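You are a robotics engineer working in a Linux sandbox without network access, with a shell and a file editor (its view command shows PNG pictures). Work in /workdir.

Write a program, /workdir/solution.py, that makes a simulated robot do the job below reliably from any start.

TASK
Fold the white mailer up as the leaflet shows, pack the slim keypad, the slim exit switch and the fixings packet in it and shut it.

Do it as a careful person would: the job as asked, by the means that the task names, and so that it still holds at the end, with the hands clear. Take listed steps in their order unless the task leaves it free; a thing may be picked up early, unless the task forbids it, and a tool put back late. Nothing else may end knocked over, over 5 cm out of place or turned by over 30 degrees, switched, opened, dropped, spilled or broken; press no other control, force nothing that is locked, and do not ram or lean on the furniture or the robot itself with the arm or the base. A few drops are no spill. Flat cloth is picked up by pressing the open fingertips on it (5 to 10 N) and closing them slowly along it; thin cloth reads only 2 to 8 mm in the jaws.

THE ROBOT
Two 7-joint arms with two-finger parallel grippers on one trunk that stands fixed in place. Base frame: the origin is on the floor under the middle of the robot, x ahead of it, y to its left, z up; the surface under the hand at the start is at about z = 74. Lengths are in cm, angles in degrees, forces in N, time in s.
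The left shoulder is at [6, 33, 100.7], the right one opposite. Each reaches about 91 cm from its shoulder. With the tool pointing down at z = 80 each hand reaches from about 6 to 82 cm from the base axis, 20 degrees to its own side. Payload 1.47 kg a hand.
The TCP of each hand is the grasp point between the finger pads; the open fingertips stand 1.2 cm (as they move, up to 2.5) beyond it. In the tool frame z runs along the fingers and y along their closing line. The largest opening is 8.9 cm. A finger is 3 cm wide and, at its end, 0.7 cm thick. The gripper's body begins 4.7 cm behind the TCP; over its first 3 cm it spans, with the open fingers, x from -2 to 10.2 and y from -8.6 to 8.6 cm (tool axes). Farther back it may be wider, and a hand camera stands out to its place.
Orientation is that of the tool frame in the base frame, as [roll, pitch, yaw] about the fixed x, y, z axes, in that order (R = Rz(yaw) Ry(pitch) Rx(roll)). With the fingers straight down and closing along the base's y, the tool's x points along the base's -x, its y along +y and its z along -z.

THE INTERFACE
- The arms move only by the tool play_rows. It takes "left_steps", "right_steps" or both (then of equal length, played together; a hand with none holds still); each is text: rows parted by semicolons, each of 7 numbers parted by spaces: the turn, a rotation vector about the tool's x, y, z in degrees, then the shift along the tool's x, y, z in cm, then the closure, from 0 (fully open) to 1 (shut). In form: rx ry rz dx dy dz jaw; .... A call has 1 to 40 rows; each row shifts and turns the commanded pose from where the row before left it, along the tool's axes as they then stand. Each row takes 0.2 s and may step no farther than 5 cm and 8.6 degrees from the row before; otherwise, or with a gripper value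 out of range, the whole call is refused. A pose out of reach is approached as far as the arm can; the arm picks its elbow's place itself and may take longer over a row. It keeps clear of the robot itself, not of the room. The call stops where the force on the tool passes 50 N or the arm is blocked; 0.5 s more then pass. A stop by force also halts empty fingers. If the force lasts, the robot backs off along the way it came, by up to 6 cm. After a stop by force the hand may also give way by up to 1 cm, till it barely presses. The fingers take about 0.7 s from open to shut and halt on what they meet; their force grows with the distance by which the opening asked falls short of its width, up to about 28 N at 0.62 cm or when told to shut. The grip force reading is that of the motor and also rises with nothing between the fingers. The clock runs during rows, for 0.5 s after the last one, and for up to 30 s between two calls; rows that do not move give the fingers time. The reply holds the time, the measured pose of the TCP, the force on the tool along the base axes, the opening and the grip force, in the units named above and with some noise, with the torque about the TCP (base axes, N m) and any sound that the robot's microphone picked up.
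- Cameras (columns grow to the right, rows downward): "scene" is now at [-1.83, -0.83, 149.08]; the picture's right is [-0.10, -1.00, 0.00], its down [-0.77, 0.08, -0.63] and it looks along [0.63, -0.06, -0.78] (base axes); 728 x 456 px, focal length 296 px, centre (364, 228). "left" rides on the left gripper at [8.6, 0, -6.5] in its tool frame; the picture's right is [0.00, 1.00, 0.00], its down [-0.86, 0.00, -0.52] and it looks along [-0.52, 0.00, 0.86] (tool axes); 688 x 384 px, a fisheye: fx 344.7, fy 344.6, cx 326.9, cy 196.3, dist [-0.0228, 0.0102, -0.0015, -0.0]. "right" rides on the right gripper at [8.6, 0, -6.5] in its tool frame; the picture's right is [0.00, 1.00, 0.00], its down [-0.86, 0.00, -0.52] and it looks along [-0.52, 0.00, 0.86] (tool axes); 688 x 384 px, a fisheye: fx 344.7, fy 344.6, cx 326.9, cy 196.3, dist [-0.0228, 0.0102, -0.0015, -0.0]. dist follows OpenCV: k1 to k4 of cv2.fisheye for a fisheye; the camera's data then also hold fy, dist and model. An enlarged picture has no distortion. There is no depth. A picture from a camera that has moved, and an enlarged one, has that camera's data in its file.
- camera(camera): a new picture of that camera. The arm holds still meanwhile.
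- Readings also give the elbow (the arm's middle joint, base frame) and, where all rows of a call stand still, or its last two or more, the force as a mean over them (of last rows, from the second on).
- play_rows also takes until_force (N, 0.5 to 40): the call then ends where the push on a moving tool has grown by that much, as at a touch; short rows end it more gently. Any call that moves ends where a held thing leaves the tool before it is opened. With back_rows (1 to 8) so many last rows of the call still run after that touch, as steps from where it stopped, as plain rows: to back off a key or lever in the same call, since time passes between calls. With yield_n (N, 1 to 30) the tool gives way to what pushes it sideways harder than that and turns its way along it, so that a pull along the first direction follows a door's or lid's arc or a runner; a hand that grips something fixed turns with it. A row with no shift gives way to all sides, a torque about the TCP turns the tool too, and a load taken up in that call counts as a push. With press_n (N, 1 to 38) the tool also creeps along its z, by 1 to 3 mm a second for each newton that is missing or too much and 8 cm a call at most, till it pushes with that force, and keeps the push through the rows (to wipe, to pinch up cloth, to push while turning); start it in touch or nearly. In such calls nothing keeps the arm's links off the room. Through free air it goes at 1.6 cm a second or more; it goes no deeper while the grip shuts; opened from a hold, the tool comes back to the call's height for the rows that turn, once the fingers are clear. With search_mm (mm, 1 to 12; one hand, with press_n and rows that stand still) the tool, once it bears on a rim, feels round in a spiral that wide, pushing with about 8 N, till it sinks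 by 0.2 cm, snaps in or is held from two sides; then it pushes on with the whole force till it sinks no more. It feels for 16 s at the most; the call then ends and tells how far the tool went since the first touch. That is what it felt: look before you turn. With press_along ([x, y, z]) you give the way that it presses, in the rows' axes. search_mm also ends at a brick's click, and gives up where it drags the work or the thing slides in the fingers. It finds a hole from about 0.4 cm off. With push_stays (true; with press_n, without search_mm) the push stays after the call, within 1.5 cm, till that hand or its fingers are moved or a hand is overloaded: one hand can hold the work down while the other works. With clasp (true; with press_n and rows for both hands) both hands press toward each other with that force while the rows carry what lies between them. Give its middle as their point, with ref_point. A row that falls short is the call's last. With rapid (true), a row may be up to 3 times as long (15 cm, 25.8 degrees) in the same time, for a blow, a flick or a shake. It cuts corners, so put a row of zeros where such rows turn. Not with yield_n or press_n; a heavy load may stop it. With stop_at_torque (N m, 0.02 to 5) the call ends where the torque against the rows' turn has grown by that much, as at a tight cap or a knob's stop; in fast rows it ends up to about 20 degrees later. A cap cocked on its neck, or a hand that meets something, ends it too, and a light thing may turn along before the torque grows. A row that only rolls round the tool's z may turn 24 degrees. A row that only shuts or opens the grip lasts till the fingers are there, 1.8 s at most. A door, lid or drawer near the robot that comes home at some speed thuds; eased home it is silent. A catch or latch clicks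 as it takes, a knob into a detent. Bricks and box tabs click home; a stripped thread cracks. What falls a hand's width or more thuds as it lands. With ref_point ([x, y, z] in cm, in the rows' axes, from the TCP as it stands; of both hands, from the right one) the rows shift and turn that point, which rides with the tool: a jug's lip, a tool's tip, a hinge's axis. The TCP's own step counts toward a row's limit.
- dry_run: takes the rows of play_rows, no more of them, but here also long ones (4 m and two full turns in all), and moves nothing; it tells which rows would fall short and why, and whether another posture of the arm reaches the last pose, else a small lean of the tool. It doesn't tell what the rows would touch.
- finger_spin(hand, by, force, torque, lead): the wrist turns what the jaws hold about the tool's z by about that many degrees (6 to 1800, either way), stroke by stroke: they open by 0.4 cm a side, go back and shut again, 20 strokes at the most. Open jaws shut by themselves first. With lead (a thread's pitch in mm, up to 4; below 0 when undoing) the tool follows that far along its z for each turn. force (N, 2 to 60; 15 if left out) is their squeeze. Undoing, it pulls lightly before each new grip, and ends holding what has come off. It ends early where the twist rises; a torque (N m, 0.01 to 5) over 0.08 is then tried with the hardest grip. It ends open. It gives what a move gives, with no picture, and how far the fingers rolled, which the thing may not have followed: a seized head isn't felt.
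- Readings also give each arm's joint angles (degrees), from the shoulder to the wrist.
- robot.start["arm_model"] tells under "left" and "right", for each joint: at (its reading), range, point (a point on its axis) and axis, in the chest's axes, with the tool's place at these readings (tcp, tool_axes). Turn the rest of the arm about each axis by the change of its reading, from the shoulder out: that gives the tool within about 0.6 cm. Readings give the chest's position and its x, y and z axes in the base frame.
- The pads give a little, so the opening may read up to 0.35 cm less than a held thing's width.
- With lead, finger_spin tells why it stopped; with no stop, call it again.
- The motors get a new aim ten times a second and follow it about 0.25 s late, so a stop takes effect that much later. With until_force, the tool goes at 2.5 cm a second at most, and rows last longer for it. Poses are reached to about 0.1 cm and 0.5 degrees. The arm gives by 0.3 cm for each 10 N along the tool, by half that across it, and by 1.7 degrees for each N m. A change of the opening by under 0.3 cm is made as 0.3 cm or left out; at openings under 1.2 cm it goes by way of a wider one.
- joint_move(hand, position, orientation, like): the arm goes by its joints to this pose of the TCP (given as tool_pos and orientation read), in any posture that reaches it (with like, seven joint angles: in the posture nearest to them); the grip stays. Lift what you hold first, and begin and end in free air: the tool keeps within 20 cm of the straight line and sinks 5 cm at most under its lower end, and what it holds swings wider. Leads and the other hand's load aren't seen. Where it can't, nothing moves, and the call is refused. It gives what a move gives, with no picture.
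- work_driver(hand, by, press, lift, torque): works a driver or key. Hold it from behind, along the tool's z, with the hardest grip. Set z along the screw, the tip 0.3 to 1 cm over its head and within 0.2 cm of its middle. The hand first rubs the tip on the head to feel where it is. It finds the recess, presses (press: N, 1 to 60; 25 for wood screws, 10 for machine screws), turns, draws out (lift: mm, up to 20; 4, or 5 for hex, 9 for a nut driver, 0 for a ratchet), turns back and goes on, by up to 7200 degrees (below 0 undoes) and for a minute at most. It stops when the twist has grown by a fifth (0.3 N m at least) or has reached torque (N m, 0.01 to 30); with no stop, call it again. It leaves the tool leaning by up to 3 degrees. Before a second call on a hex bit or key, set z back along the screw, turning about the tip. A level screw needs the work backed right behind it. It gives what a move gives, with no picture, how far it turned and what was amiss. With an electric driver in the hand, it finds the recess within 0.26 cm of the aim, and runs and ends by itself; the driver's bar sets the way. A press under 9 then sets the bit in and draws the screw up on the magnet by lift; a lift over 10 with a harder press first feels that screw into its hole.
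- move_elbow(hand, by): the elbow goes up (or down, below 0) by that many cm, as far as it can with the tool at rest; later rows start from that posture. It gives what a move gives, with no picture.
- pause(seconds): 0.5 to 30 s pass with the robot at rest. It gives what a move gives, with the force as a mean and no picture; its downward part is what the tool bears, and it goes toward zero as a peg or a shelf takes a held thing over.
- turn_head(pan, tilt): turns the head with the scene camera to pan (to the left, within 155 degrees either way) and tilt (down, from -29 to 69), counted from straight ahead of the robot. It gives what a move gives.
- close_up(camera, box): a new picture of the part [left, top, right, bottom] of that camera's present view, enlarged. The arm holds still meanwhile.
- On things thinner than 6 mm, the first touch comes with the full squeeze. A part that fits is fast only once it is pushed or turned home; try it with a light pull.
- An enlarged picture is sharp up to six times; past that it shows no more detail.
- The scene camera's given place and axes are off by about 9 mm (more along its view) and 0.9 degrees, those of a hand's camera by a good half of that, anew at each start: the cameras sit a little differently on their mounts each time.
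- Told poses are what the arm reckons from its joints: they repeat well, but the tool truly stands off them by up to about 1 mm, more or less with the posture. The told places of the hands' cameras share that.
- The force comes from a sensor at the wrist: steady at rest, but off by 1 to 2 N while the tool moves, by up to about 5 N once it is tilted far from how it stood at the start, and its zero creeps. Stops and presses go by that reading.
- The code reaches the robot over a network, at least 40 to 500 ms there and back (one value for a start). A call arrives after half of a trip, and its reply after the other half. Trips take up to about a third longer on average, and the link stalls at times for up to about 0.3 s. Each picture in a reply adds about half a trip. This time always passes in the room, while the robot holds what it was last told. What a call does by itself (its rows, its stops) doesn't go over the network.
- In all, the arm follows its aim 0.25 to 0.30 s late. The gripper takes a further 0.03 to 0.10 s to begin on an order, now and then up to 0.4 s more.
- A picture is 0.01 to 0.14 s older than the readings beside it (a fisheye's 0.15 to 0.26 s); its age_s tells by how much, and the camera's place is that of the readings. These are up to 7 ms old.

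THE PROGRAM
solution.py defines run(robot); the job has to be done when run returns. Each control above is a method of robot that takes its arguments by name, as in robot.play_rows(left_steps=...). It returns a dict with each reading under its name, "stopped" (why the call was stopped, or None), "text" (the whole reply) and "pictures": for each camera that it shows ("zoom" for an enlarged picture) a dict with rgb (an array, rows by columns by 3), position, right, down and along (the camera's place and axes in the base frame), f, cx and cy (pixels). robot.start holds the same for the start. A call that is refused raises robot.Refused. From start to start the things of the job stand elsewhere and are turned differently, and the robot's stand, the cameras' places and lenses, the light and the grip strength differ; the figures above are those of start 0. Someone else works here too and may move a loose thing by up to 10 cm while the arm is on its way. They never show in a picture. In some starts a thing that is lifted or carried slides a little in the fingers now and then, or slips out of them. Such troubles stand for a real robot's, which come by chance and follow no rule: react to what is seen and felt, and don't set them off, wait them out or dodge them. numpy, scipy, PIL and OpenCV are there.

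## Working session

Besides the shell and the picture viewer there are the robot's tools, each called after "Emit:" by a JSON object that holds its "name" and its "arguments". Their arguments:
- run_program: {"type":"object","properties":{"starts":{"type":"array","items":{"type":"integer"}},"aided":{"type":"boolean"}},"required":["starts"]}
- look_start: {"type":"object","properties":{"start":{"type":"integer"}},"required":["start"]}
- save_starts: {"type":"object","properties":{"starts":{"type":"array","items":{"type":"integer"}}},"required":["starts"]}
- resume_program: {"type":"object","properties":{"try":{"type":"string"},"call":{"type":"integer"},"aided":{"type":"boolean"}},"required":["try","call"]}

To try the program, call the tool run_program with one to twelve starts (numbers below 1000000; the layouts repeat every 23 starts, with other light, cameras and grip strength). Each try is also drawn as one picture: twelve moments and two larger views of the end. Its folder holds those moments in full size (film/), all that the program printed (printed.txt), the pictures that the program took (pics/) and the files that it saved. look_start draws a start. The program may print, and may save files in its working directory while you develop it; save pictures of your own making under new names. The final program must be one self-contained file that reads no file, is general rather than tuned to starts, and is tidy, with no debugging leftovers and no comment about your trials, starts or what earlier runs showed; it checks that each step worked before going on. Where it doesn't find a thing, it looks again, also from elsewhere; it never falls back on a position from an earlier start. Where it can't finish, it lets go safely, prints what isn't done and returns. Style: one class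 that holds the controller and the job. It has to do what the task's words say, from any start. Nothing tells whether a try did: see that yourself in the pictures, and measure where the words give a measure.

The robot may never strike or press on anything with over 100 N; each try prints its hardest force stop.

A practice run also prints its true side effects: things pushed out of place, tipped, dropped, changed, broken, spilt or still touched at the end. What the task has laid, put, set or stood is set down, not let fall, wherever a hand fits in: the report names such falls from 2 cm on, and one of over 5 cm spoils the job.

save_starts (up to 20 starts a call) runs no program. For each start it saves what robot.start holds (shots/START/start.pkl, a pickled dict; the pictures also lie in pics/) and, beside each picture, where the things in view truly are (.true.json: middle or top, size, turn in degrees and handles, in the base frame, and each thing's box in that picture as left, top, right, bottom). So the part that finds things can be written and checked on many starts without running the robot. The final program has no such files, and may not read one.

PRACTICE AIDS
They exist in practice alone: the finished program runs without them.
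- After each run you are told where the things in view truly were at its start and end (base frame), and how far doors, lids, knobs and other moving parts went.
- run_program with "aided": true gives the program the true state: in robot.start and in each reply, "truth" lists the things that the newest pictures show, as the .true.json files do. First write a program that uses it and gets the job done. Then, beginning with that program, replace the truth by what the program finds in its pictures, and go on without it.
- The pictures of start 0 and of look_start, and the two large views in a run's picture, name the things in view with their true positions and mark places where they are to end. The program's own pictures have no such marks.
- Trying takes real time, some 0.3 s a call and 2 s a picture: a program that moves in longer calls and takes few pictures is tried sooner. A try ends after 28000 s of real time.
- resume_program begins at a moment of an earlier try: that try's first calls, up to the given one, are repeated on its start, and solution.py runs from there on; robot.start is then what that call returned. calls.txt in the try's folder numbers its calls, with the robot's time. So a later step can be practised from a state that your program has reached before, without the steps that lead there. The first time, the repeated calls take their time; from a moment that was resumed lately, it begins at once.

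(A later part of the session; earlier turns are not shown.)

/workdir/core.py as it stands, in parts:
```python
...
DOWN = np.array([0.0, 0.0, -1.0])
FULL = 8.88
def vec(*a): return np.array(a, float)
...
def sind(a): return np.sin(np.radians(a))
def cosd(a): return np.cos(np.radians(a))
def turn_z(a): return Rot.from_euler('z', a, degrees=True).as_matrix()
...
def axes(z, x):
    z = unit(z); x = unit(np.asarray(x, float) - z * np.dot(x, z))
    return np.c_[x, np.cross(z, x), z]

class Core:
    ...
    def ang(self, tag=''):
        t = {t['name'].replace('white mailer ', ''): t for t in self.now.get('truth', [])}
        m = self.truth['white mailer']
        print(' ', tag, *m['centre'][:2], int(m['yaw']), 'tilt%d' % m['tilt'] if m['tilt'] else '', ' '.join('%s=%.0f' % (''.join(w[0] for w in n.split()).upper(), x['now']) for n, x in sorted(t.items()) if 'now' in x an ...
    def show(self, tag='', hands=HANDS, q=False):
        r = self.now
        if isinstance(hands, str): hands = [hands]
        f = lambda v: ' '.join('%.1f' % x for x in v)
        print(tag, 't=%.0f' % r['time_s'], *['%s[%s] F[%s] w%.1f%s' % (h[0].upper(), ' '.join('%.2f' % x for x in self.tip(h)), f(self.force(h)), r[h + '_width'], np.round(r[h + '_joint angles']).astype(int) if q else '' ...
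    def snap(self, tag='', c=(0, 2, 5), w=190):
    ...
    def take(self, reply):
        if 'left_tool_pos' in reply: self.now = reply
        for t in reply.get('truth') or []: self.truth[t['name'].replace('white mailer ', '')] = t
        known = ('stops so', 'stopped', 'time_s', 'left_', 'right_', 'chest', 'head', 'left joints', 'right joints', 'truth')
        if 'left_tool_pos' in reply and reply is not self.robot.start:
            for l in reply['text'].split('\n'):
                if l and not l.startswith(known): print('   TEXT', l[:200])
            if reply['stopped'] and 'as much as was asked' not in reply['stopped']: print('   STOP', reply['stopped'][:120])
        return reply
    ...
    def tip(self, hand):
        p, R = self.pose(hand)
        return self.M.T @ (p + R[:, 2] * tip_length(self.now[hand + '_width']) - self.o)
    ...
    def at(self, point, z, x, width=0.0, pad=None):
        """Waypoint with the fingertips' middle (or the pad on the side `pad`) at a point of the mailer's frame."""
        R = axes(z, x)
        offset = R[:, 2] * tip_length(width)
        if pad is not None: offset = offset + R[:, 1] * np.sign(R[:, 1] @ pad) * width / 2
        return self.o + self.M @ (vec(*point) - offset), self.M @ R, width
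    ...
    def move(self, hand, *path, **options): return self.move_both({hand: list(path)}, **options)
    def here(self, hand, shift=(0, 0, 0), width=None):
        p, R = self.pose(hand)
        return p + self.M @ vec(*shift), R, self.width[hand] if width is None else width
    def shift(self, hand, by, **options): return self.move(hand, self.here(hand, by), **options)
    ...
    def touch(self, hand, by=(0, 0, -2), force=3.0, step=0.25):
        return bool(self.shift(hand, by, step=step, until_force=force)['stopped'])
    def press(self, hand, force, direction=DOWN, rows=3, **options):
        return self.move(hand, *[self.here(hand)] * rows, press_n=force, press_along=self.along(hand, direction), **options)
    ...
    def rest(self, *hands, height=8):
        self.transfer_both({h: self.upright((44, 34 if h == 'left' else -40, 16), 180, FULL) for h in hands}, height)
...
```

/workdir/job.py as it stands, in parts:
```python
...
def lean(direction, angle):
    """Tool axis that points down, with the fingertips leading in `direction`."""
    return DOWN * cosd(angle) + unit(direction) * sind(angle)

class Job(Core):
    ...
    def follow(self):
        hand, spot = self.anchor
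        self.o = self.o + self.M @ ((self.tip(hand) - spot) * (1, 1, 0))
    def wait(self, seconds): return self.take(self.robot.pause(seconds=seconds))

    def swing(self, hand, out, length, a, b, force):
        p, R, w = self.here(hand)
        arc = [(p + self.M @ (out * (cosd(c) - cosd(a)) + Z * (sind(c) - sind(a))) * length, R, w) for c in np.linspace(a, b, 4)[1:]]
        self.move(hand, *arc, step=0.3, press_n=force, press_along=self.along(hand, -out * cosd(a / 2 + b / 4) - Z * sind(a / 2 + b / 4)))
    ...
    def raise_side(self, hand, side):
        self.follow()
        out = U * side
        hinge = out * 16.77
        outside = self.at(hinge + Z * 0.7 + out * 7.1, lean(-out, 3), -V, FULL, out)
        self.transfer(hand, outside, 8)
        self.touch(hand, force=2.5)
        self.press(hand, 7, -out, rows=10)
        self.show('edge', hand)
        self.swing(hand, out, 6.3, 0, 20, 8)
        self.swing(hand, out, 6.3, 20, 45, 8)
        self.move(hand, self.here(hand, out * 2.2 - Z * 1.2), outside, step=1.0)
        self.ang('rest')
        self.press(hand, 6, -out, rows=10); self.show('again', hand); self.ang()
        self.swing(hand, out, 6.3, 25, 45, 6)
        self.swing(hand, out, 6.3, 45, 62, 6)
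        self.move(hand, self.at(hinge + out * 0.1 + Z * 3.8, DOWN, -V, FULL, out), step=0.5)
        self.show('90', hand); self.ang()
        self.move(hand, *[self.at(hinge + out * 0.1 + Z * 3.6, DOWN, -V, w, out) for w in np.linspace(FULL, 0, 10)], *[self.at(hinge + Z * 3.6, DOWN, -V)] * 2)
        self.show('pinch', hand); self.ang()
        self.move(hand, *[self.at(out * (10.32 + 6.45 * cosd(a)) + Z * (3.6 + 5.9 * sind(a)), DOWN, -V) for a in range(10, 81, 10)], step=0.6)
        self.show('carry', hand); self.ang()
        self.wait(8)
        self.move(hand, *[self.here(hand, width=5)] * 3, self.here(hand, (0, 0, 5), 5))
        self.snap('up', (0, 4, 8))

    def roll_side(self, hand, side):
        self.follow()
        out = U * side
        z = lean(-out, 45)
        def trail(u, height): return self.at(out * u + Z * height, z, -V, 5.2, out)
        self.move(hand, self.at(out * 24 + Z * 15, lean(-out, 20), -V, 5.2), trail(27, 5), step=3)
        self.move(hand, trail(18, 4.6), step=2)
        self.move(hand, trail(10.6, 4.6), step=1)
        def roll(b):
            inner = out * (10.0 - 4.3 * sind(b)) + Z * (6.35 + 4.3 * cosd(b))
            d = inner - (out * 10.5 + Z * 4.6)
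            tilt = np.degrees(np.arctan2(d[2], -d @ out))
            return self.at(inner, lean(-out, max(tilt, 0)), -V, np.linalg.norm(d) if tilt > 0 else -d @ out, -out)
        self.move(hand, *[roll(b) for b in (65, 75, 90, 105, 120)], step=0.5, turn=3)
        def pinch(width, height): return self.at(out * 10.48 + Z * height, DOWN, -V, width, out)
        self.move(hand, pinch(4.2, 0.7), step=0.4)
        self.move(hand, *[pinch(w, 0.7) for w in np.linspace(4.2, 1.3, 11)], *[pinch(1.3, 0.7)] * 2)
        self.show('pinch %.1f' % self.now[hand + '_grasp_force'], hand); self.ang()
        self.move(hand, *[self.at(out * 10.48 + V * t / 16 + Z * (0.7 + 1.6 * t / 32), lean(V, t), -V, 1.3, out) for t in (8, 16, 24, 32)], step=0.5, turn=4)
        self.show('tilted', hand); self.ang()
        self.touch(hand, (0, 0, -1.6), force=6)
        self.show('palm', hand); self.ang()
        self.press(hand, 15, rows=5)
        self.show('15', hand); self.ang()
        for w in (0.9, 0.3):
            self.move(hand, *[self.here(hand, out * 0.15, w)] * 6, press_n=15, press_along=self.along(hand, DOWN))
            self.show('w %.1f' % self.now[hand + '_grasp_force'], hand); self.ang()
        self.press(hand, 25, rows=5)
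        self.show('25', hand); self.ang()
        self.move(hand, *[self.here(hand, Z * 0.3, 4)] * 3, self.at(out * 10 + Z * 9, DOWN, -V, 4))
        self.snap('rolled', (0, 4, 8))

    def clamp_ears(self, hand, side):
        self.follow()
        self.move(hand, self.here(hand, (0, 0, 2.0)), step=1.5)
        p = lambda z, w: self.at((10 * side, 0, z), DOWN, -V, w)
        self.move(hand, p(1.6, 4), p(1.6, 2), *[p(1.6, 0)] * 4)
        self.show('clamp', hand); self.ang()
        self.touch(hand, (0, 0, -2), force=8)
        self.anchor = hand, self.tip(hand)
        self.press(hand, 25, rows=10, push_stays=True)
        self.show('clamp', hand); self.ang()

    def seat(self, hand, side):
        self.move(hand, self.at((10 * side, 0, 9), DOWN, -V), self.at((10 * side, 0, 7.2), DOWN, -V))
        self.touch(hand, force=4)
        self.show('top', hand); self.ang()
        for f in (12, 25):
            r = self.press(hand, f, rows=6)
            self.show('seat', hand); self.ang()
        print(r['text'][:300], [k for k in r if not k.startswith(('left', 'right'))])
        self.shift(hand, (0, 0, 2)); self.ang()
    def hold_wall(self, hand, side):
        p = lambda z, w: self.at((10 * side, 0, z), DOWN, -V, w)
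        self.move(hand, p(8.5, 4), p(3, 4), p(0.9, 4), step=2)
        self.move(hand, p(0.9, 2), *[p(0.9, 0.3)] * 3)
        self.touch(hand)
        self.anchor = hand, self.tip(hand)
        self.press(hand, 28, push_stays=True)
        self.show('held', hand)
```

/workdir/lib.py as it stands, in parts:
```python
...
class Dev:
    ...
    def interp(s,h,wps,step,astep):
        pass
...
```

```bash
cd /workdir; python3 - <<'EOF'
s=open('job.py').read()
a=s.index("    def roll_side"); b=s.index("    def clamp_ears")
s=s[:a]+'''    def roll_side(self, hand, side):
        self.follow()
        out = U * side
        def lead(u, height, tilt, width): return self.at(out * u + Z * height, lean(-out, tilt), -V, width, -out)
        self.move(hand, self.at(out * 24 + Z * 15, lean(-out, 20), -V, 2.8), lead(24, 6.5, 45, 2.8), step=3)
        self.move(hand, lead(17, 6.5, 45, 2.8), step=2)
        self.move(hand, lead(13, 7.6, 45, 2.8), lead(11, 8.0, 45, 2.8), step=1)
        self.show('up', hand); self.ang()
        for w in ((15, 30, 45), (60, 75), (90, 100)):
            self.move(hand, *[lead(10.32 - 1.9 * sind(b), 6.3 + 1.9 * cosd(b), 45, 2.8) for b in w], step=0.25)
            self.show('roll %d' % w[-1], hand); self.ang()
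        def roll(b, r):
            inner = out * (9.65 - r * sind(b)) + Z * (6.3 + r * cosd(b))
            d = inner - (out * 10.5 + Z * 4.0)
            tilt = max(0, np.degrees(np.arctan2(d[2], -d @ out)))
            return lead(inner @ out, inner[2], tilt, np.linalg.norm(d) if tilt else -d @ out)
        self.move(hand, roll(104, 2.2), roll(110, 3.2), roll(122, 4.0), step=0.5, turn=4)
        self.show('roll', hand); self.ang()
        def pinch(width, height): return self.at(out * 10.48 + Z * height, DOWN, -V, width, out)
        self.move(hand, pinch(4.2, 0.7), step=0.4)
        self.move(hand, *[pinch(w, 0.7) for w in np.linspace(4.2, 1.3, 11)], *[pinch(1.3, 0.7)] * 2)
        self.show('pinch %.1f' % self.now[hand + '_grasp_force'], hand); self.ang()
        for w in (0.85, 0.3):
            self.move(hand, *[self.at(out * 10 + Z * 0.6, DOWN, -V, w)] * 6)
            self.show('w %.1f' % self.now[hand + '_grasp_force'], hand); self.ang()
        for w in (1.1, 1.5):
            self.move(hand, *[self.at(out * 10 + Z * 0.6, DOWN, -V, w)] * 6)
            self.show('w %.1f' % self.now[hand + '_grasp_force'], hand); self.ang()
        self.move(hand, *[self.at(out * 10 + Z * 1.0, DOWN, -V, 4)] * 3, self.at(out * 10 + Z * 9, DOWN, -V, 4))
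        self.ang('rolled')

'''+s[b:]
s=s.replace("        print(r['text'][:300], [k for k in r if not k.startswith(('left', 'right'))])\n","")
open('job.py','w').write(s)
s=open('core.py').read()
s=s.replace("""if 'now' in x and abs(x['now']) > 2))""","""if 'now' in x and abs(x['now']) > 2 and abs(x['now'] - 90) > 2.5))""")
s=s.replace("""if reply['stopped'] and 'as much as was asked' not in reply['stopped']: print""","""if reply['stopped'] and 'as much as was asked' not in reply['stopped'] and 'held thing' not in reply['stopped']: print""")
open('core.py','w').write(s)
EOF
cat > solution.py <<'EOF'
import sys; sys.path.insert(0,'/workdir')
from job import *
def run(robot):
    j=Job(robot)
    j.M=turn_z(-92.2)
    j.anchor='right',j.tip('right')
    j.roll_side('left',-1)
    j.seat('left',-1)
    j.move('right',*[j.here('right',(0,0,0.5),4)]*3,j.at((10,0,9),DOWN,-V,4))
    j.rest('left','right',height=12)
    j.snap('box',(0,4,8))
EOF
```

```text
(no output)
```

Emit:
{"name": "resume_program", "arguments": {"try": "029_start0", "call": 142, "aided": true}}

```text
start 0: the program ran to its end; ended at 492 s after 23 calls; force stops 0; side effects: none; picture: runs/031_start0/film.png
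truly, at the start (base frame, cm): white mailer middle [54.0, -1.3, 74.1], turned -93.0 degrees; slim keypad middle [58.5, 37.0, 74.8], turned 156.0 degrees; white mailer inside top [54.4, -1.4, 74.3], turned -93.0 degrees; slim exit switch middle [47.3, -33.1, 74.8], turned -26.0 degrees; fixings packet middle [67.3, -23.6, 74.8], turned -59.0 degrees; white mailer right inner wall middle [52.8, -21.4, 74.1], turned to 0.0 degrees (shut 90.0, open 0.0); white mailer right wall top middle [53.0, -18.1, 74.1], turned to 0.0 degrees (shut 90.0, open 0.0); white mailer right outer wall middle [53.2, -14.7, 74.1], turned to 0.0 degrees (shut 90.0, open 0.0); white mailer right front ear middle [44.2, -13.5, 74.1], turned to -0.0 degrees (shut 90.0, open 0.0); white mailer right back ear middle [62.3, -14.6, 74.1], turned to 0.0 degrees (shut 90.0, open 0.0); white mailer front wall middle [44.8, -0.8, 74.1], turned to 0.0 degrees (shut 90.0, open 0.0); white mailer right lid wing middle [71.6, -13.9, 74.1], turned to 0.0 degrees (shut 90.0, open 0.0); white mailer left front ear middle [45.7, 11.9, 74.1], turned to -0.0 degrees (shut 90.0, open 0.0); white mailer back wall middle [63.2, -1.9, 74.1], turned to -0.0 degrees (shut 90.0, open 0.0); white mailer left outer wall middle [54.8, 12.0, 74.1], turned to 0.0 degrees (shut 90.0, open 0.0); white mailer left wall top middle [55.0, 15.4, 74.1], turned to 0.0 degrees (shut 90.0, open 0.0)
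truly, at the end (base frame, cm): white mailer middle [46.3, -6.8, 74.1], turned -92.0 degrees; slim keypad middle [58.5, 37.0, 74.8], turned 156.0 degrees; white mailer inside top [46.7, -6.8, 74.3], turned -92.0 degrees; slim exit switch middle [50.1, -46.0, 74.8], turned 90.0 degrees; fixings packet middle [67.4, -23.9, 74.8], turned -60.0 degrees; white mailer right lid wing middle [52.4, -18.5, 86.4], turned to 0.0 degrees (shut 90.0, open 0.0); white mailer right wall top middle [45.9, -16.8, 80.3], turned to 90.4 degrees (shut 90.0, open 0.0); white mailer right outer wall middle [45.9, -17.1, 77.2], turned to 89.5 degrees (shut 90.0, open 0.0); white mailer right front ear middle [42.5, -16.6, 77.1], turned to 89.5 degrees (shut 90.0, open 0.0); white mailer right inner wall middle [45.9, -16.4, 77.2], turned to 89.0 degrees (shut 90.0, open 0.0); white mailer right back ear middle [49.4, -16.9, 77.2], turned to 89.5 degrees (shut 90.0, open 0.0); white mailer left wall top middle [46.9, 7.3, 79.3], turned to 31.0 degrees (shut 90.0, open 0.0); white mailer left inner wall middle [46.8, 4.6, 80.7], turned to 75.6 degrees (shut 90.0, open 0.0); white mailer left lid wing middle [53.3, 4.4, 86.4], turned to 0.0 degrees (shut 90.0, open 0.0); white mailer left outer wall middle [46.9, 5.4, 76.6], turned to 51.8 degrees (shut 90.0, open 0.0); white mailer left front ear middle [43.3, 3.5, 77.1], turned to 86.3 degrees (shut 90.0, open 0.0)
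truly, parts that move: white mailer right inner wall turns from 90 (shut) to 0 (open) degrees: 0 at the start, 0 to 89 on the way, 89 at the end; white mailer right wall top turns from 90 (shut) to 0 (open) degrees: 0 at the start, 0 to 91.5 on the way, 90.4 at the end; white mailer right outer wall turns from 90 (shut) to 0 (open) degrees: 0 at the start, 0 to 89.9 on the way, 89.5 at the end; white mailer right front ear turns from 90 (shut) to 0 (open) degrees: -0 at the start, -0 to 89.6 on the way, 89.5 at the end; white mailer right back ear turns from 90 (shut) to 0 (open) degrees: 0 at the start, 0 to 89.6 on the way, 89.5 at the end; white mailer front wall turns from 90 (shut) to 0 (open) degrees: 0 at the start, 0 to 89.1 on the way, 89.1 at the end; white mailer right lid wing turns from 90 (shut) to 0 (open) degrees: 0 at the start, 0 to 0 on the way, 0 at the end; white mailer left front ear turns from 90 (shut) to 0 (open) degrees: -0 at the start, -0 to 95.6 on the way, 86.3 at the end
up t=451 L[-12.05 0.06 7.09] F[-1.2 0.9 -1.0] w2.8
   46.3 -7.2 -92  LIW=32 LOW=81
roll 45 t=454 L[-9.96 0.05 6.69] F[-2.3 1.0 0.3] w2.8
   46.4 -7.2 -92  LIW=52
roll 75 t=456 L[-9.42 0.03 5.92] F[-2.8 1.4 2.8] w2.8
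   46.4 -7.2 -92  LIW=74
roll 100 t=457 L[-9.41 0.02 5.07] F[-2.0 1.0 4.9] w2.8
   46.4 -7.2 -92  LIW=100
roll t=461 L[-8.45 -0.06 3.82] F[-1.0 0.3 -0.1] w4.1
   46.4 -7.2 -92  LIW=115
pinch 12.7 t=466 L[-9.75 -0.06 0.43] F[-1.4 1.8 -1.0] w1.6
   46.3 -7.1 -92  LIW=128
w 14.8 t=469 L[-10.08 -0.01 0.54] F[-3.6 1.9 -1.3] w0.9
   46.4 -7.1 -92  LIW=121
w 21.7 t=471 L[-10.10 0.02 0.53] F[-5.8 1.9 -0.9] w0.9
   46.4 -7.1 -92  LIW=120
w 5.3 t=473 L[-9.94 0.02 0.71] F[-5.5 1.4 -1.0] w1.2
   46.4 -7.1 -92 tilt1 LIW=122
w 2.2 t=475 L[-9.78 0.03 0.66] F[-3.3 1.7 -1.1] w1.6
   46.4 -7.1 -92  LIW=123
  rolled 46.4 -7.1 -92  LBE=86 LFE=86 LIW=76 LOW=52
top t=480 L[-10.03 0.01 6.45] F[-0.3 1.3 -0.3] w0.0
   46.4 -7.1 -92  LBE=85 LFE=86 LOW=50
seat t=482 L[-9.94 0.01 6.35] F[-3.6 -1.9 12.5] w0.0
   46.4 -7.1 -92  LOW=51
seat t=484 L[-9.83 0.02 6.31] F[-6.8 -5.3 24.7] w0.0
   46.4 -7.1 -92  LBE=97 LFE=96 LOW=52
   46.4 -7.1 -92  LBE=85 LFE=86 LIW=82 LOW=51
  box 46.3 -6.8 -92  LFE=86 LIW=76 LOW=52 LWT=31
```

```bash
cd /workdir; python3 - <<'EOF'
s=open('job.py').read()
a=s.index("        self.move(hand, lead(13, 7.6, 45, 2.8)"); b=s.index("        def roll(b, r):")
s=s[:a]+'''        self.move(hand, lead(11.4, 6.65, 45, 2.8), step=1)
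        self.show('up', hand); self.ang()
        for u, z in ((10.5, 6.65), (9.85, 6.6), (9.5, 6.35), (9.25, 6.1)):
            self.move(hand, lead(u, z, 45, 2.8), step=0.15)
            self.show('strip', hand); self.ang()
'''+s[b:]
open('job.py','w').write(s)
EOF
sed -i "s/    j.roll_side('left',-1)/    j.snap('',(0,4,8)); j.roll_side('left',-1)/" solution.py
```

```text
(no output)
```

Emit:
{"name": "resume_program", "arguments": {"try": "029_start0", "call": 142, "aided": true}}

```text
start 0: the program ran to its end; ended at 496 s after 26 calls; force stops 0; side effects: none; picture: runs/032_start0/film.png
truly, at the start (base frame, cm): white mailer middle [54.0, -1.3, 74.1], turned -93.0 degrees; slim keypad middle [58.5, 37.0, 74.8], turned 156.0 degrees; white mailer inside top [54.4, -1.4, 74.3], turned -93.0 degrees; slim exit switch middle [47.3, -33.1, 74.8], turned -26.0 degrees; fixings packet middle [67.3, -23.6, 74.8], turned -59.0 degrees; white mailer right inner wall middle [52.8, -21.4, 74.1], turned to 0.0 degrees (shut 90.0, open 0.0); white mailer right wall top middle [53.0, -18.1, 74.1], turned to 0.0 degrees (shut 90.0, open 0.0); white mailer right outer wall middle [53.2, -14.7, 74.1], turned to 0.0 degrees (shut 90.0, open 0.0); white mailer right front ear middle [44.2, -13.5, 74.1], turned to -0.0 degrees (shut 90.0, open 0.0); white mailer right back ear middle [62.3, -14.6, 74.1], turned to 0.0 degrees (shut 90.0, open 0.0); white mailer front wall middle [44.8, -0.8, 74.1], turned to 0.0 degrees (shut 90.0, open 0.0); white mailer right lid wing middle [71.6, -13.9, 74.1], turned to 0.0 degrees (shut 90.0, open 0.0); white mailer left front ear middle [45.7, 11.9, 74.1], turned to -0.0 degrees (shut 90.0, open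 0.0); white mailer back wall middle [63.2, -1.9, 74.1], turned to -0.0 degrees (shut 90.0, open 0.0); white mailer left outer wall middle [54.8, 12.0, 74.1], turned to 0.0 degrees (shut 90.0, open 0.0); white mailer left wall top middle [55.0, 15.4, 74.1], turned to 0.0 degrees (shut 90.0, open 0.0)
truly, at the end (base frame, cm): white mailer middle [46.3, -6.4, 74.1], turned -92.0 degrees; slim keypad middle [58.5, 37.0, 74.8], turned 156.0 degrees; white mailer inside top [46.7, -6.4, 74.3], turned -92.0 degrees; slim exit switch middle [50.1, -46.0, 74.8], turned 90.0 degrees; fixings packet middle [67.4, -23.9, 74.8], turned -60.0 degrees; white mailer right lid wing middle [52.4, -18.1, 86.4], turned to 0.0 degrees (shut 90.0, open 0.0); white mailer right wall top middle [46.0, -16.4, 80.3], turned to 90.4 degrees (shut 90.0, open 0.0); white mailer right outer wall middle [46.0, -16.8, 77.2], turned to 89.5 degrees (shut 90.0, open 0.0); white mailer right front ear middle [42.5, -16.3, 77.1], turned to 89.5 degrees (shut 90.0, open 0.0); white mailer right inner wall middle [46.0, -16.1, 77.2], turned to 88.9 degrees (shut 90.0, open 0.0); white mailer right back ear middle [49.5, -16.6, 77.2], turned to 89.5 degrees (shut 90.0, open 0.0); white mailer left wall top middle [46.8, 8.0, 79.2], turned to 5.8 degrees (shut 90.0, open 0.0); white mailer left inner wall middle [46.7, 6.0, 81.6], turned to 78.7 degrees (shut 90.0, open 0.0); white mailer left lid wing middle [53.2, 4.8, 86.3], turned to 0.0 degrees (shut 90.0, open 0.0); white mailer left outer wall middle [46.7, 5.8, 76.5], turned to 50.7 degrees (shut 90.0, open 0.0); white mailer left front ear middle [43.2, 3.9, 77.1], turned to 86.1 degrees (shut 90.0, open 0.0)
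truly, parts that move: white mailer right inner wall turns from 90 (shut) to 0 (open) degrees: 0 at the start, 0 to 89 on the way, 88.9 at the end; white mailer right wall top turns from 90 (shut) to 0 (open) degrees: 0 at the start, 0 to 91.5 on the way, 90.4 at the end; white mailer right outer wall turns from 90 (shut) to 0 (open) degrees: 0 at the start, 0 to 89.7 on the way, 89.5 at the end; white mailer right front ear turns from 90 (shut) to 0 (open) degrees: -0 at the start, -0 to 89.6 on the way, 89.5 at the end; white mailer right back ear turns from 90 (shut) to 0 (open) degrees: 0 at the start, 0 to 89.5 on the way, 89.5 at the end; white mailer front wall turns from 90 (shut) to 0 (open) degrees: 0 at the start, 0 to 89 on the way, 89 at the end; white mailer right lid wing turns from 90 (shut) to 0 (open) degrees: 0 at the start, 0 to 0 on the way, 0 at the end; white mailer left front ear turns from 90 (shut) to 0 (open) degrees: -0 at the start, -0 to 102.4 on the way, 86.1 at the end
   46.3 -7.2 -92  LIW=28 LWT=4
up t=452 L[-12.40 -0.01 5.59] F[-2.2 1.3 -0.6] w2.8
   46.4 -7.2 -92  LIW=30 LOW=85 LWT=4
strip t=454 L[-11.55 0.06 5.82] F[-3.3 1.1 0.2] w2.8
   46.4 -7.2 -92  LIW=30 LWT=6
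strip t=456 L[-10.82 0.05 6.04] F[-6.1 -0.2 7.4] w2.9
   46.4 -7.2 -92  LIW=30 LWT=11
strip t=457 L[-10.46 -0.05 5.38] F[-6.1 -0.3 8.3] w3.0
   46.4 -7.2 -92  LIW=38 LWT=12
strip t=459 L[-10.18 -0.02 5.40] F[-6.1 -1.0 13.1] w3.1
   46.4 -7.2 -92  LIW=46 LWT=14
roll t=462 L[-8.93 -0.02 3.45] F[-10.8 -0.8 6.3] w4.6
   46.4 -7.2 -92  LIW=74 LWT=17
pinch 10.6 t=468 L[-8.97 0.26 0.82] F[-5.4 6.9 7.8] w4.8
   46.4 -7.2 -92  LIW=133 LWT=12
w 12.1 t=470 L[-9.28 -0.36 0.75] F[6.5 5.6 3.4] w4.7
   46.2 -7.0 -91  LIW=132 LWT=11
w 11.0 t=472 L[-9.59 -0.34 0.79] F[12.0 1.7 3.7] w4.7
   46.2 -6.8 -91  LIW=132 LWT=10
w 10.0 t=474 L[-9.78 -0.17 0.84] F[13.6 -0.6 5.7] w4.6
   46.2 -6.6 -91  LIW=132 LWT=10
w 13.3 t=477 L[-9.90 -0.06 0.95] F[14.3 -1.9 7.8] w4.6
   46.3 -6.5 -91  LIW=132 LWT=10
  rolled 46.3 -6.5 -91  LBE=85 LFE=86 LIW=79 LOW=52 LWT=6
top t=483 L[-10.00 -0.05 6.58] F[-0.2 0.9 -0.5] w0.0
   46.3 -6.5 -92  LBE=85 LFE=86 LIW=112 LOW=48 LWT=9
seat t=485 L[-9.82 -0.02 6.47] F[-2.5 -2.0 12.2] w0.0
   46.3 -6.5 -92  LBE=94 LIW=112 LOW=50 LWT=9
seat t=487 L[-9.69 -0.02 6.43] F[-5.2 -5.3 23.8] w0.0
   46.3 -6.5 -92  LBE=103 LFE=102 LIW=112 LOW=51 LWT=9
   46.3 -6.5 -92  LBE=85 LFE=86 LIW=106 LOW=50 LWT=8
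  box 46.3 -6.4 -92  LFE=86 LIW=79 LOW=51 LWT=6
```

```bash
cd /workdir; python3 - <<'EOF'
s=open('job.py').read()
a=s.index("        self.move(hand, lead(11.4, 6.65, 45, 2.8)"); b=s.index("        def roll(b, r):")
s=s[:a]+'''        self.move(hand, lead(13, 7.4, 45, 2.8), lead(11.2, 7.7, 45, 2.8), step=1)
        self.show('up', hand); self.ang()
        for w in ((10, 25, 45), (60, 75), (90, 100)):
            r = lambda b: 1.55 + b / 100
            self.move(hand, *[lead(10.32 - r(b) * sind(b), 6.3 + r(b) * cosd(b), 45, 2.8) for b in w], step=0.25)
            self.show('roll %d' % w[-1], hand); self.ang()
'''+s[b:]
s=s.replace("roll(104, 2.2), roll(110, 3.2)","roll(110, 3.2)")
a=s.index("        self.swing(hand, out, 6.3, 20, 45, 8)"); b=s.index("    def roll_side")
s=s[:a]+'''        self.swing(hand, out, 6.3, 20, 46, 8)
        self.ang('lifted')
        self.wait(3)
        self.move(hand, self.here(hand, out * 2.2 - Z * 1.2), step=1.0)
        self.ang('rest')
        def scoop(u, height): return self.at(out * u + Z * height, lean(-out, 50), -V, FULL, out)
        self.move(hand, self.at(out * 24.3 + Z * 3, lean(-out, 5), -V, FULL, out), scoop(24.3, 2), scoop(24, 0.72), step=1.5)
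        self.move(hand, scoop(20.5, 0.72), step=0.6)
        self.show('under', hand); self.ang()
        for w in ((10, 20, 30), (45, 60), (75, 92)):
            self.move(hand, *[scoop(10.4 + (10.1 - a / 100) * cosd(a), 0.3 + (10.1 - a / 100) * sind(a)) for a in w], step=0.8)
            self.show('scoop %d' % w[-1], hand); self.ang()
        self.wait(5)
        self.move(hand, scoop(18, 7), scoop(25, 6), step=1.5)
        self.snap('up', (0, 4, 8))

'''+s[b:]
s=s.replace("self.move(hand, self.at(out * 24 + Z * 15, lean(-out, 20), -V, 2.8), lead(24, 6.5, 45, 2.8), step=3)","self.move(hand, lead(24, 6.5, 45, 2.8), step=2)")
open('job.py','w').write(s)
EOF
cat > solution.py <<'EOF'
import sys; sys.path.insert(0,'/workdir')
from job import *
def run(robot):
    j=Job(robot)
    j.M=turn_z(-92.2)
    j.anchor='right',j.tip('right')
    j.snap('',(0,4,8))
    j.raise_side('left',-1)
    j.roll_side('left',-1)
    j.seat('left',-1)
    j.move('right',*[j.here('right',(0,0,0.5),4)]*3,j.at((10,0,9),DOWN,-V,4))
    j.rest('left','right',height=12)
    j.snap('box',(0,4,8))
EOF
```

```text
(no output)
```

Emit:
{"name": "resume_program", "arguments": {"try": "029_start0", "call": 128, "aided": true}}

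```text
start 0: the program ran to its end; ended at 488 s after 39 calls; force stops 0; side effects: none; picture: runs/033_start0/film.png
truly, at the start (base frame, cm): white mailer middle [54.0, -1.3, 74.1], turned -93.0 degrees; slim keypad middle [58.5, 37.0, 74.8], turned 156.0 degrees; white mailer inside top [54.4, -1.4, 74.3], turned -93.0 degrees; slim exit switch middle [47.3, -33.1, 74.8], turned -26.0 degrees; fixings packet middle [67.3, -23.6, 74.8], turned -59.0 degrees; white mailer right inner wall middle [52.8, -21.4, 74.1], turned to 0.0 degrees (shut 90.0, open 0.0); white mailer right wall top middle [53.0, -18.1, 74.1], turned to 0.0 degrees (shut 90.0, open 0.0); white mailer right outer wall middle [53.2, -14.7, 74.1], turned to 0.0 degrees (shut 90.0, open 0.0); white mailer right front ear middle [44.2, -13.5, 74.1], turned to -0.0 degrees (shut 90.0, open 0.0); white mailer right back ear middle [62.3, -14.6, 74.1], turned to 0.0 degrees (shut 90.0, open 0.0); white mailer front wall middle [44.8, -0.8, 74.1], turned to 0.0 degrees (shut 90.0, open 0.0); white mailer right lid wing middle [71.6, -13.9, 74.1], turned to 0.0 degrees (shut 90.0, open 0.0); white mailer left front ear middle [45.7, 11.9, 74.1], turned to -0.0 degrees (shut 90.0, open 0.0); white mailer back wall middle [63.2, -1.9, 74.1], turned to -0.0 degrees (shut 90.0, open 0.0); white mailer left outer wall middle [54.8, 12.0, 74.1], turned to 0.0 degrees (shut 90.0, open 0.0); white mailer left wall top middle [55.0, 15.4, 74.1], turned to 0.0 degrees (shut 90.0, open 0.0)
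truly, at the end (base frame, cm): white mailer middle [46.4, -6.7, 74.1], turned -93.0 degrees; slim keypad middle [58.5, 37.0, 74.8], turned 156.0 degrees; white mailer inside top [46.8, -6.8, 74.3], turned -93.0 degrees; slim exit switch middle [50.1, -46.0, 74.8], turned 90.0 degrees; fixings packet middle [67.4, -23.9, 74.8], turned -60.0 degrees; white mailer right lid wing middle [52.1, -18.5, 86.4], turned to 0.0 degrees (shut 90.0, open 0.0); white mailer right wall top middle [45.9, -16.8, 80.3], turned to 90.4 degrees (shut 90.0, open 0.0); white mailer right outer wall middle [45.9, -17.1, 77.2], turned to 89.5 degrees (shut 90.0, open 0.0); white mailer right inner wall middle [45.9, -16.4, 77.2], turned to 88.9 degrees (shut 90.0, open 0.0); white mailer right back ear middle [49.4, -16.9, 77.1], turned to 89.5 degrees (shut 90.0, open 0.0); white mailer left lid wing middle [53.3, 4.4, 86.4], turned to 0.0 degrees (shut 90.0, open 0.0); white mailer left wall top middle [46.9, 3.3, 80.2], turned to 91.5 degrees (shut 90.0, open 0.0); white mailer left outer wall middle [47.0, 3.6, 77.2], turned to 89.5 degrees (shut 90.0, open 0.0); white mailer left front ear middle [43.5, 3.4, 77.1], turned to 89.5 degrees (shut 90.0, open 0.0); white mailer left inner wall middle [46.9, 2.9, 77.2], turned to 87.8 degrees (shut 90.0, open 0.0); white mailer tuck flap middle [52.9, -7.1, 94.9], turned to -3.7 degrees (shut 90.0, open 0.0)
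truly, parts that move: white mailer right inner wall turns from 90 (shut) to 0 (open) degrees: 0 at the start, 0 to 100.9 on the way, 88.9 at the end; white mailer right wall top turns from 90 (shut) to 0 (open) degrees: 0 at the start, 0 to 92.3 on the way, 90.4 at the end; white mailer right outer wall turns from 90 (shut) to 0 (open) degrees: 0 at the start, 0 to 90.4 on the way, 89.5 at the end; white mailer right front ear turns from 90 (shut) to 0 (open) degrees: -0 at the start, -0 to 90.1 on the way, 89.5 at the end; white mailer right back ear turns from 90 (shut) to 0 (open) degrees: 0 at the start, 0 to 90.1 on the way, 89.5 at the end; white mailer front wall turns from 90 (shut) to 0 (open) degrees: 0 at the start, 0 to 89.6 on the way, 89.4 at the end; white mailer right lid wing turns from 90 (shut) to 0 (open) degrees: 0 at the start, 0 to 0 on the way, 0 at the end; white mailer left front ear turns from 90 (shut) to 0 (open) degrees: -0 at the start, -0 to 110.3 on the way, 89.5 at the end
   46.2 -7.3 -92  LBE=85 LFE=84
edge t=408 L[-18.60 0.08 0.24] F[-7.1 0.0 0.1] w8.9
  lifted 46.2 -7.2 -92  LBE=85 LFE=84 LIW=33 LWT=15
  rest 46.3 -7.2 -92  LBE=85 LFE=84 LIW=14 LWT=2
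under t=424 L[-17.71 -0.02 4.06] F[-1.1 0.5 -1.0] w8.9
   46.3 -7.2 -92  LBE=85 LFE=84 LIW=16 LWT=4
scoop 30 t=426 L[-16.03 -0.04 8.69] F[-2.0 1.1 -1.6] w8.9
   46.3 -7.2 -92  LBE=85 LFE=84 LIW=23 LOW=20 LWT=9
scoop 60 t=428 L[-12.37 0.06 11.94] F[-2.3 1.3 -0.6] w8.9
   46.3 -7.2 -92  LBE=85 LFE=86 LIW=26 LOW=48 LWT=12
scoop 92 t=431 L[-7.18 -0.01 12.88] F[-1.8 0.0 0.6] w8.9
   46.3 -7.2 -92  LIW=24 LOW=82 LWT=10
  up 46.3 -7.2 -92  LIW=16 LOW=45 LWT=4
up t=446 L[-12.15 -0.04 6.74] F[-2.0 0.1 -0.6] w2.8
   46.3 -7.2 -92  LIW=16 LOW=85 LWT=5
roll 45 t=448 L[-10.03 0.04 6.94] F[-4.2 -0.1 2.6] w2.8
   46.3 -7.2 -92  LIW=29 LWT=17
roll 75 t=451 L[-9.43 0.08 6.24] F[-15.1 -4.4 11.5] w3.0
   46.3 -7.2 -92  LIW=31 LWT=45
roll 100 t=453 L[-9.45 0.29 5.05] F[-26.3 -4.1 16.3] w3.4
   46.5 -7.3 -92  LBE=110 LFE=110 LIW=29 LWT=80
roll t=457 L[-8.16 0.22 3.91] F[-16.5 4.2 12.6] w4.5
   46.5 -7.4 -93  LBE=100 LFE=101 LIW=49 LWT=81
pinch 7.6 t=463 L[-9.52 -0.25 0.34] F[-8.6 0.8 2.8] w1.6
   46.5 -7.4 -92  LIW=103 LWT=71
w 6.3 t=465 L[-9.88 -0.22 0.39] F[-5.0 0.1 -2.8] w0.9
   46.5 -7.4 -92  LIW=110 LWT=70
w 27.8 t=467 L[-9.91 -0.13 0.50] F[-2.6 -1.1 -3.7] w0.9
   46.6 -7.4 -93  LIW=109 LWT=71
w 0.3 t=469 L[-9.85 0.14 0.83] F[-0.4 0.8 -1.2] w1.1
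   46.6 -7.3 -93  LIW=104 LWT=75
w 0.0 t=471 L[-9.94 0.04 0.63] F[-0.5 1.0 -1.1] w1.5
   46.6 -7.3 -93  LIW=103 LWT=76
  rolled 46.6 -7.3 -93  LIW=103 LWT=76
   TEXT heard: click, click
top t=476 L[-9.95 0.00 6.49] F[-0.5 0.8 -0.8] w0.0
   46.6 -7.3 -93  LIW=98 LWT=81
seat t=478 L[-9.84 -0.01 6.40] F[-2.0 -2.3 11.7] w0.0
   46.6 -7.3 -93  LIW=94 LWT=85
seat t=480 L[-9.81 -0.01 6.35] F[-6.7 -6.1 24.9] w0.0
   46.6 -7.3 -93  LWT=93
   46.6 -7.3 -93  
  box 46.4 -6.7 -93
```

```bash
cd /workdir; python3 - <<'EOF'
s=open('job.py').read()
a=s.index("        for w in ((10, 25, 45), (60, 75), (90, 100)):"); b=s.index("        def pinch(width, height)")
s=s[:a]+'''        def roll(b):
            r, tilt = np.interp(b, (0, 100, 122), (1.55, 2.55, 4.7)), np.interp(b, (70, 122), (45, 0))
            return lead(10.32 - r * sind(b), 6.3 + r * cosd(b), tilt, max(2.8, (0.3 + r * sind(b)) / cosd(tilt)))
        for w in ((10, 25, 45), (60, 75), (90, 100), (110, 122)):
            self.move(hand, *[roll(b) for b in w], step=0.3, turn=4)
            self.show('roll %d' % w[-1], hand); self.ang()
'''+s[b:]
s=s.replace("""    def hold_wall(self, hand, side):
        p = lambda z, w: self.at((10 * side, 0, z), DOWN, -V, w)""","""    def hold_wall(self, hand, side, v=0):
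        p = lambda z, w: self.at((10 * side, v, z), DOWN, -V, w)""")
s+='''
    def hold_rim(self, hand, side):
        z = lean(-U * side, 15)
        p = lambda u, h: self.at((u * side, -0.5, h), z, U * side, 8)
        self.move(hand, p(18, 12), p(12, 8.5), p(11.1, 7.0), step=2)
        self.touch(hand)
        self.anchor = hand, self.tip(hand)
        self.press(hand, 25, push_stays=True)
        self.show('rim', hand)
    def fold_wing(self, hand, side):
        self.follow()
        out = U * side
        z = lean(-out, 55); R = axes(z, -V)
        def spot(a, gap=0.0):
            radial, push = out * cosd(a) - V * sind(a), -out * sind(a) - V * cosd(a)
            reach = 1.5 * abs(R[:, 0] @ push) + 0.55 * abs(R[:, 1] @ push) + 0.1 + gap
            return self.at(out * 9.22 + vec(0, 6.25, 11.2) + radial * np.interp(a, (0, 60, 90, 140), (4.2, 3.3, 3.9, 5.2)) - push * reach, z, -V)
        self.move(hand, self.at(out * 20 + vec(0, 2, 14), lean(-out, 30), -V), self.at(out * 19 + vec(0, 9.5, 12), z, -V), spot(0, 1.6))
        for w in ((0, 15, 30, 45), (60, 75, 90), (105, 120, 135), (150,)):
            self.move(hand, *[spot(a) for a in w], step=0.7)
            self.show('wing %d' % w[-1], hand); self.ang()
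        self.wait(6)
        self.move(hand, *[spot(a) for a in range(135, 59, -15)], self.at(out * 18 + vec(0, 0, 14), lean(-out, 30), -V), step=1.2)
        self.ang('rest')
    def close_lid(self, hand, u):
        self.follow()
        hinge = vec(u, 6.15, 6.2)
        def ray(a): return Z * cosd(a) - V * sind(a)
        def edge(lid, flap, tilt, gap=0.0):
            z = lean(-V, tilt)
            return self.at(hinge + 12 * ray(lid) + 5.47 * ray(lid + flap) - z * gap, z, -V)
        def face(lid, flap, r): return self.at(hinge + 12 * ray(lid) + r * ray(lid + flap) - 0.1 * ray(lid + flap + 90) - 1.5 * V, DOWN, -V)
        self.move(hand, self.at((u + 8, 2, 28), DOWN, -V), edge(0, -5, 30, 3), edge(0, -5, 30, 0.8))
        for w in (((0, 0, 30), (2, 10, 30), (4, 20, 28)), ((6, 35, 22), (8, 50, 12), (10, 65, 0))):
            self.move(hand, *[edge(*a) for a in w], step=0.4, turn=3)
            self.show('edge', hand); self.ang()
        for w in (((10, 80, 4.2), (12, 95, 4.0), (16, 105, 3.8)), ((25, 107, 3.7), (35, 108, 3.6), (45, 108, 3.5)), ((53, 108, 3.4), (60, 108, 3.3)), ((66, 107, 3.2), (72, 104, 3.0))):
            self.move(hand, *[face(*a) for a in w], step=0.5)
            self.show('face', hand); self.ang()
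'''
open('job.py','w').write(s)
EOF
tail -9 runs/033_start0/calls.txt | awk '{printf "%s:%s%s ", $1,$2,substr($4,1,2)} END {print ""}'
cat > solution.py <<'EOF'
import sys; sys.path.insert(0,'/workdir')
from job import *
def run(robot):
    j=Job(robot)
    j.M=turn_z(-92.7)
    j.snap('',(0,4,8))
    j.move('right',j.at((10,-2,12),DOWN,-V,4))
    j.hold_wall('right',1,-2)
    j.fold_wing('left',-1)
    j.hold_rim('left',-1)
    j.move('right',*[j.here('right',(0,0,0.5),4)]*3,j.at((10,-2,9),DOWN,-V,4),j.at((18,-2,12),DOWN,-V,0))
    j.fold_wing('right',1)
    j.snap('wings',(0,4,8))
    j.close_lid('right',2)
    j.snap('in',(0,4,8))
    j.shift('right',(0,-2,0),step=0.5); j.ang('off')
    j.shift('right',(6,-2,10)); j.snap('in',(0,4,8))
EOF
```

```text
159:472.9pl 160:474.1pl 161:476.0pl 162:478.1pl 163:480.1pl 164:481.1pl 165:483.2pl 166:487.0pl 167:487.2cl 
```

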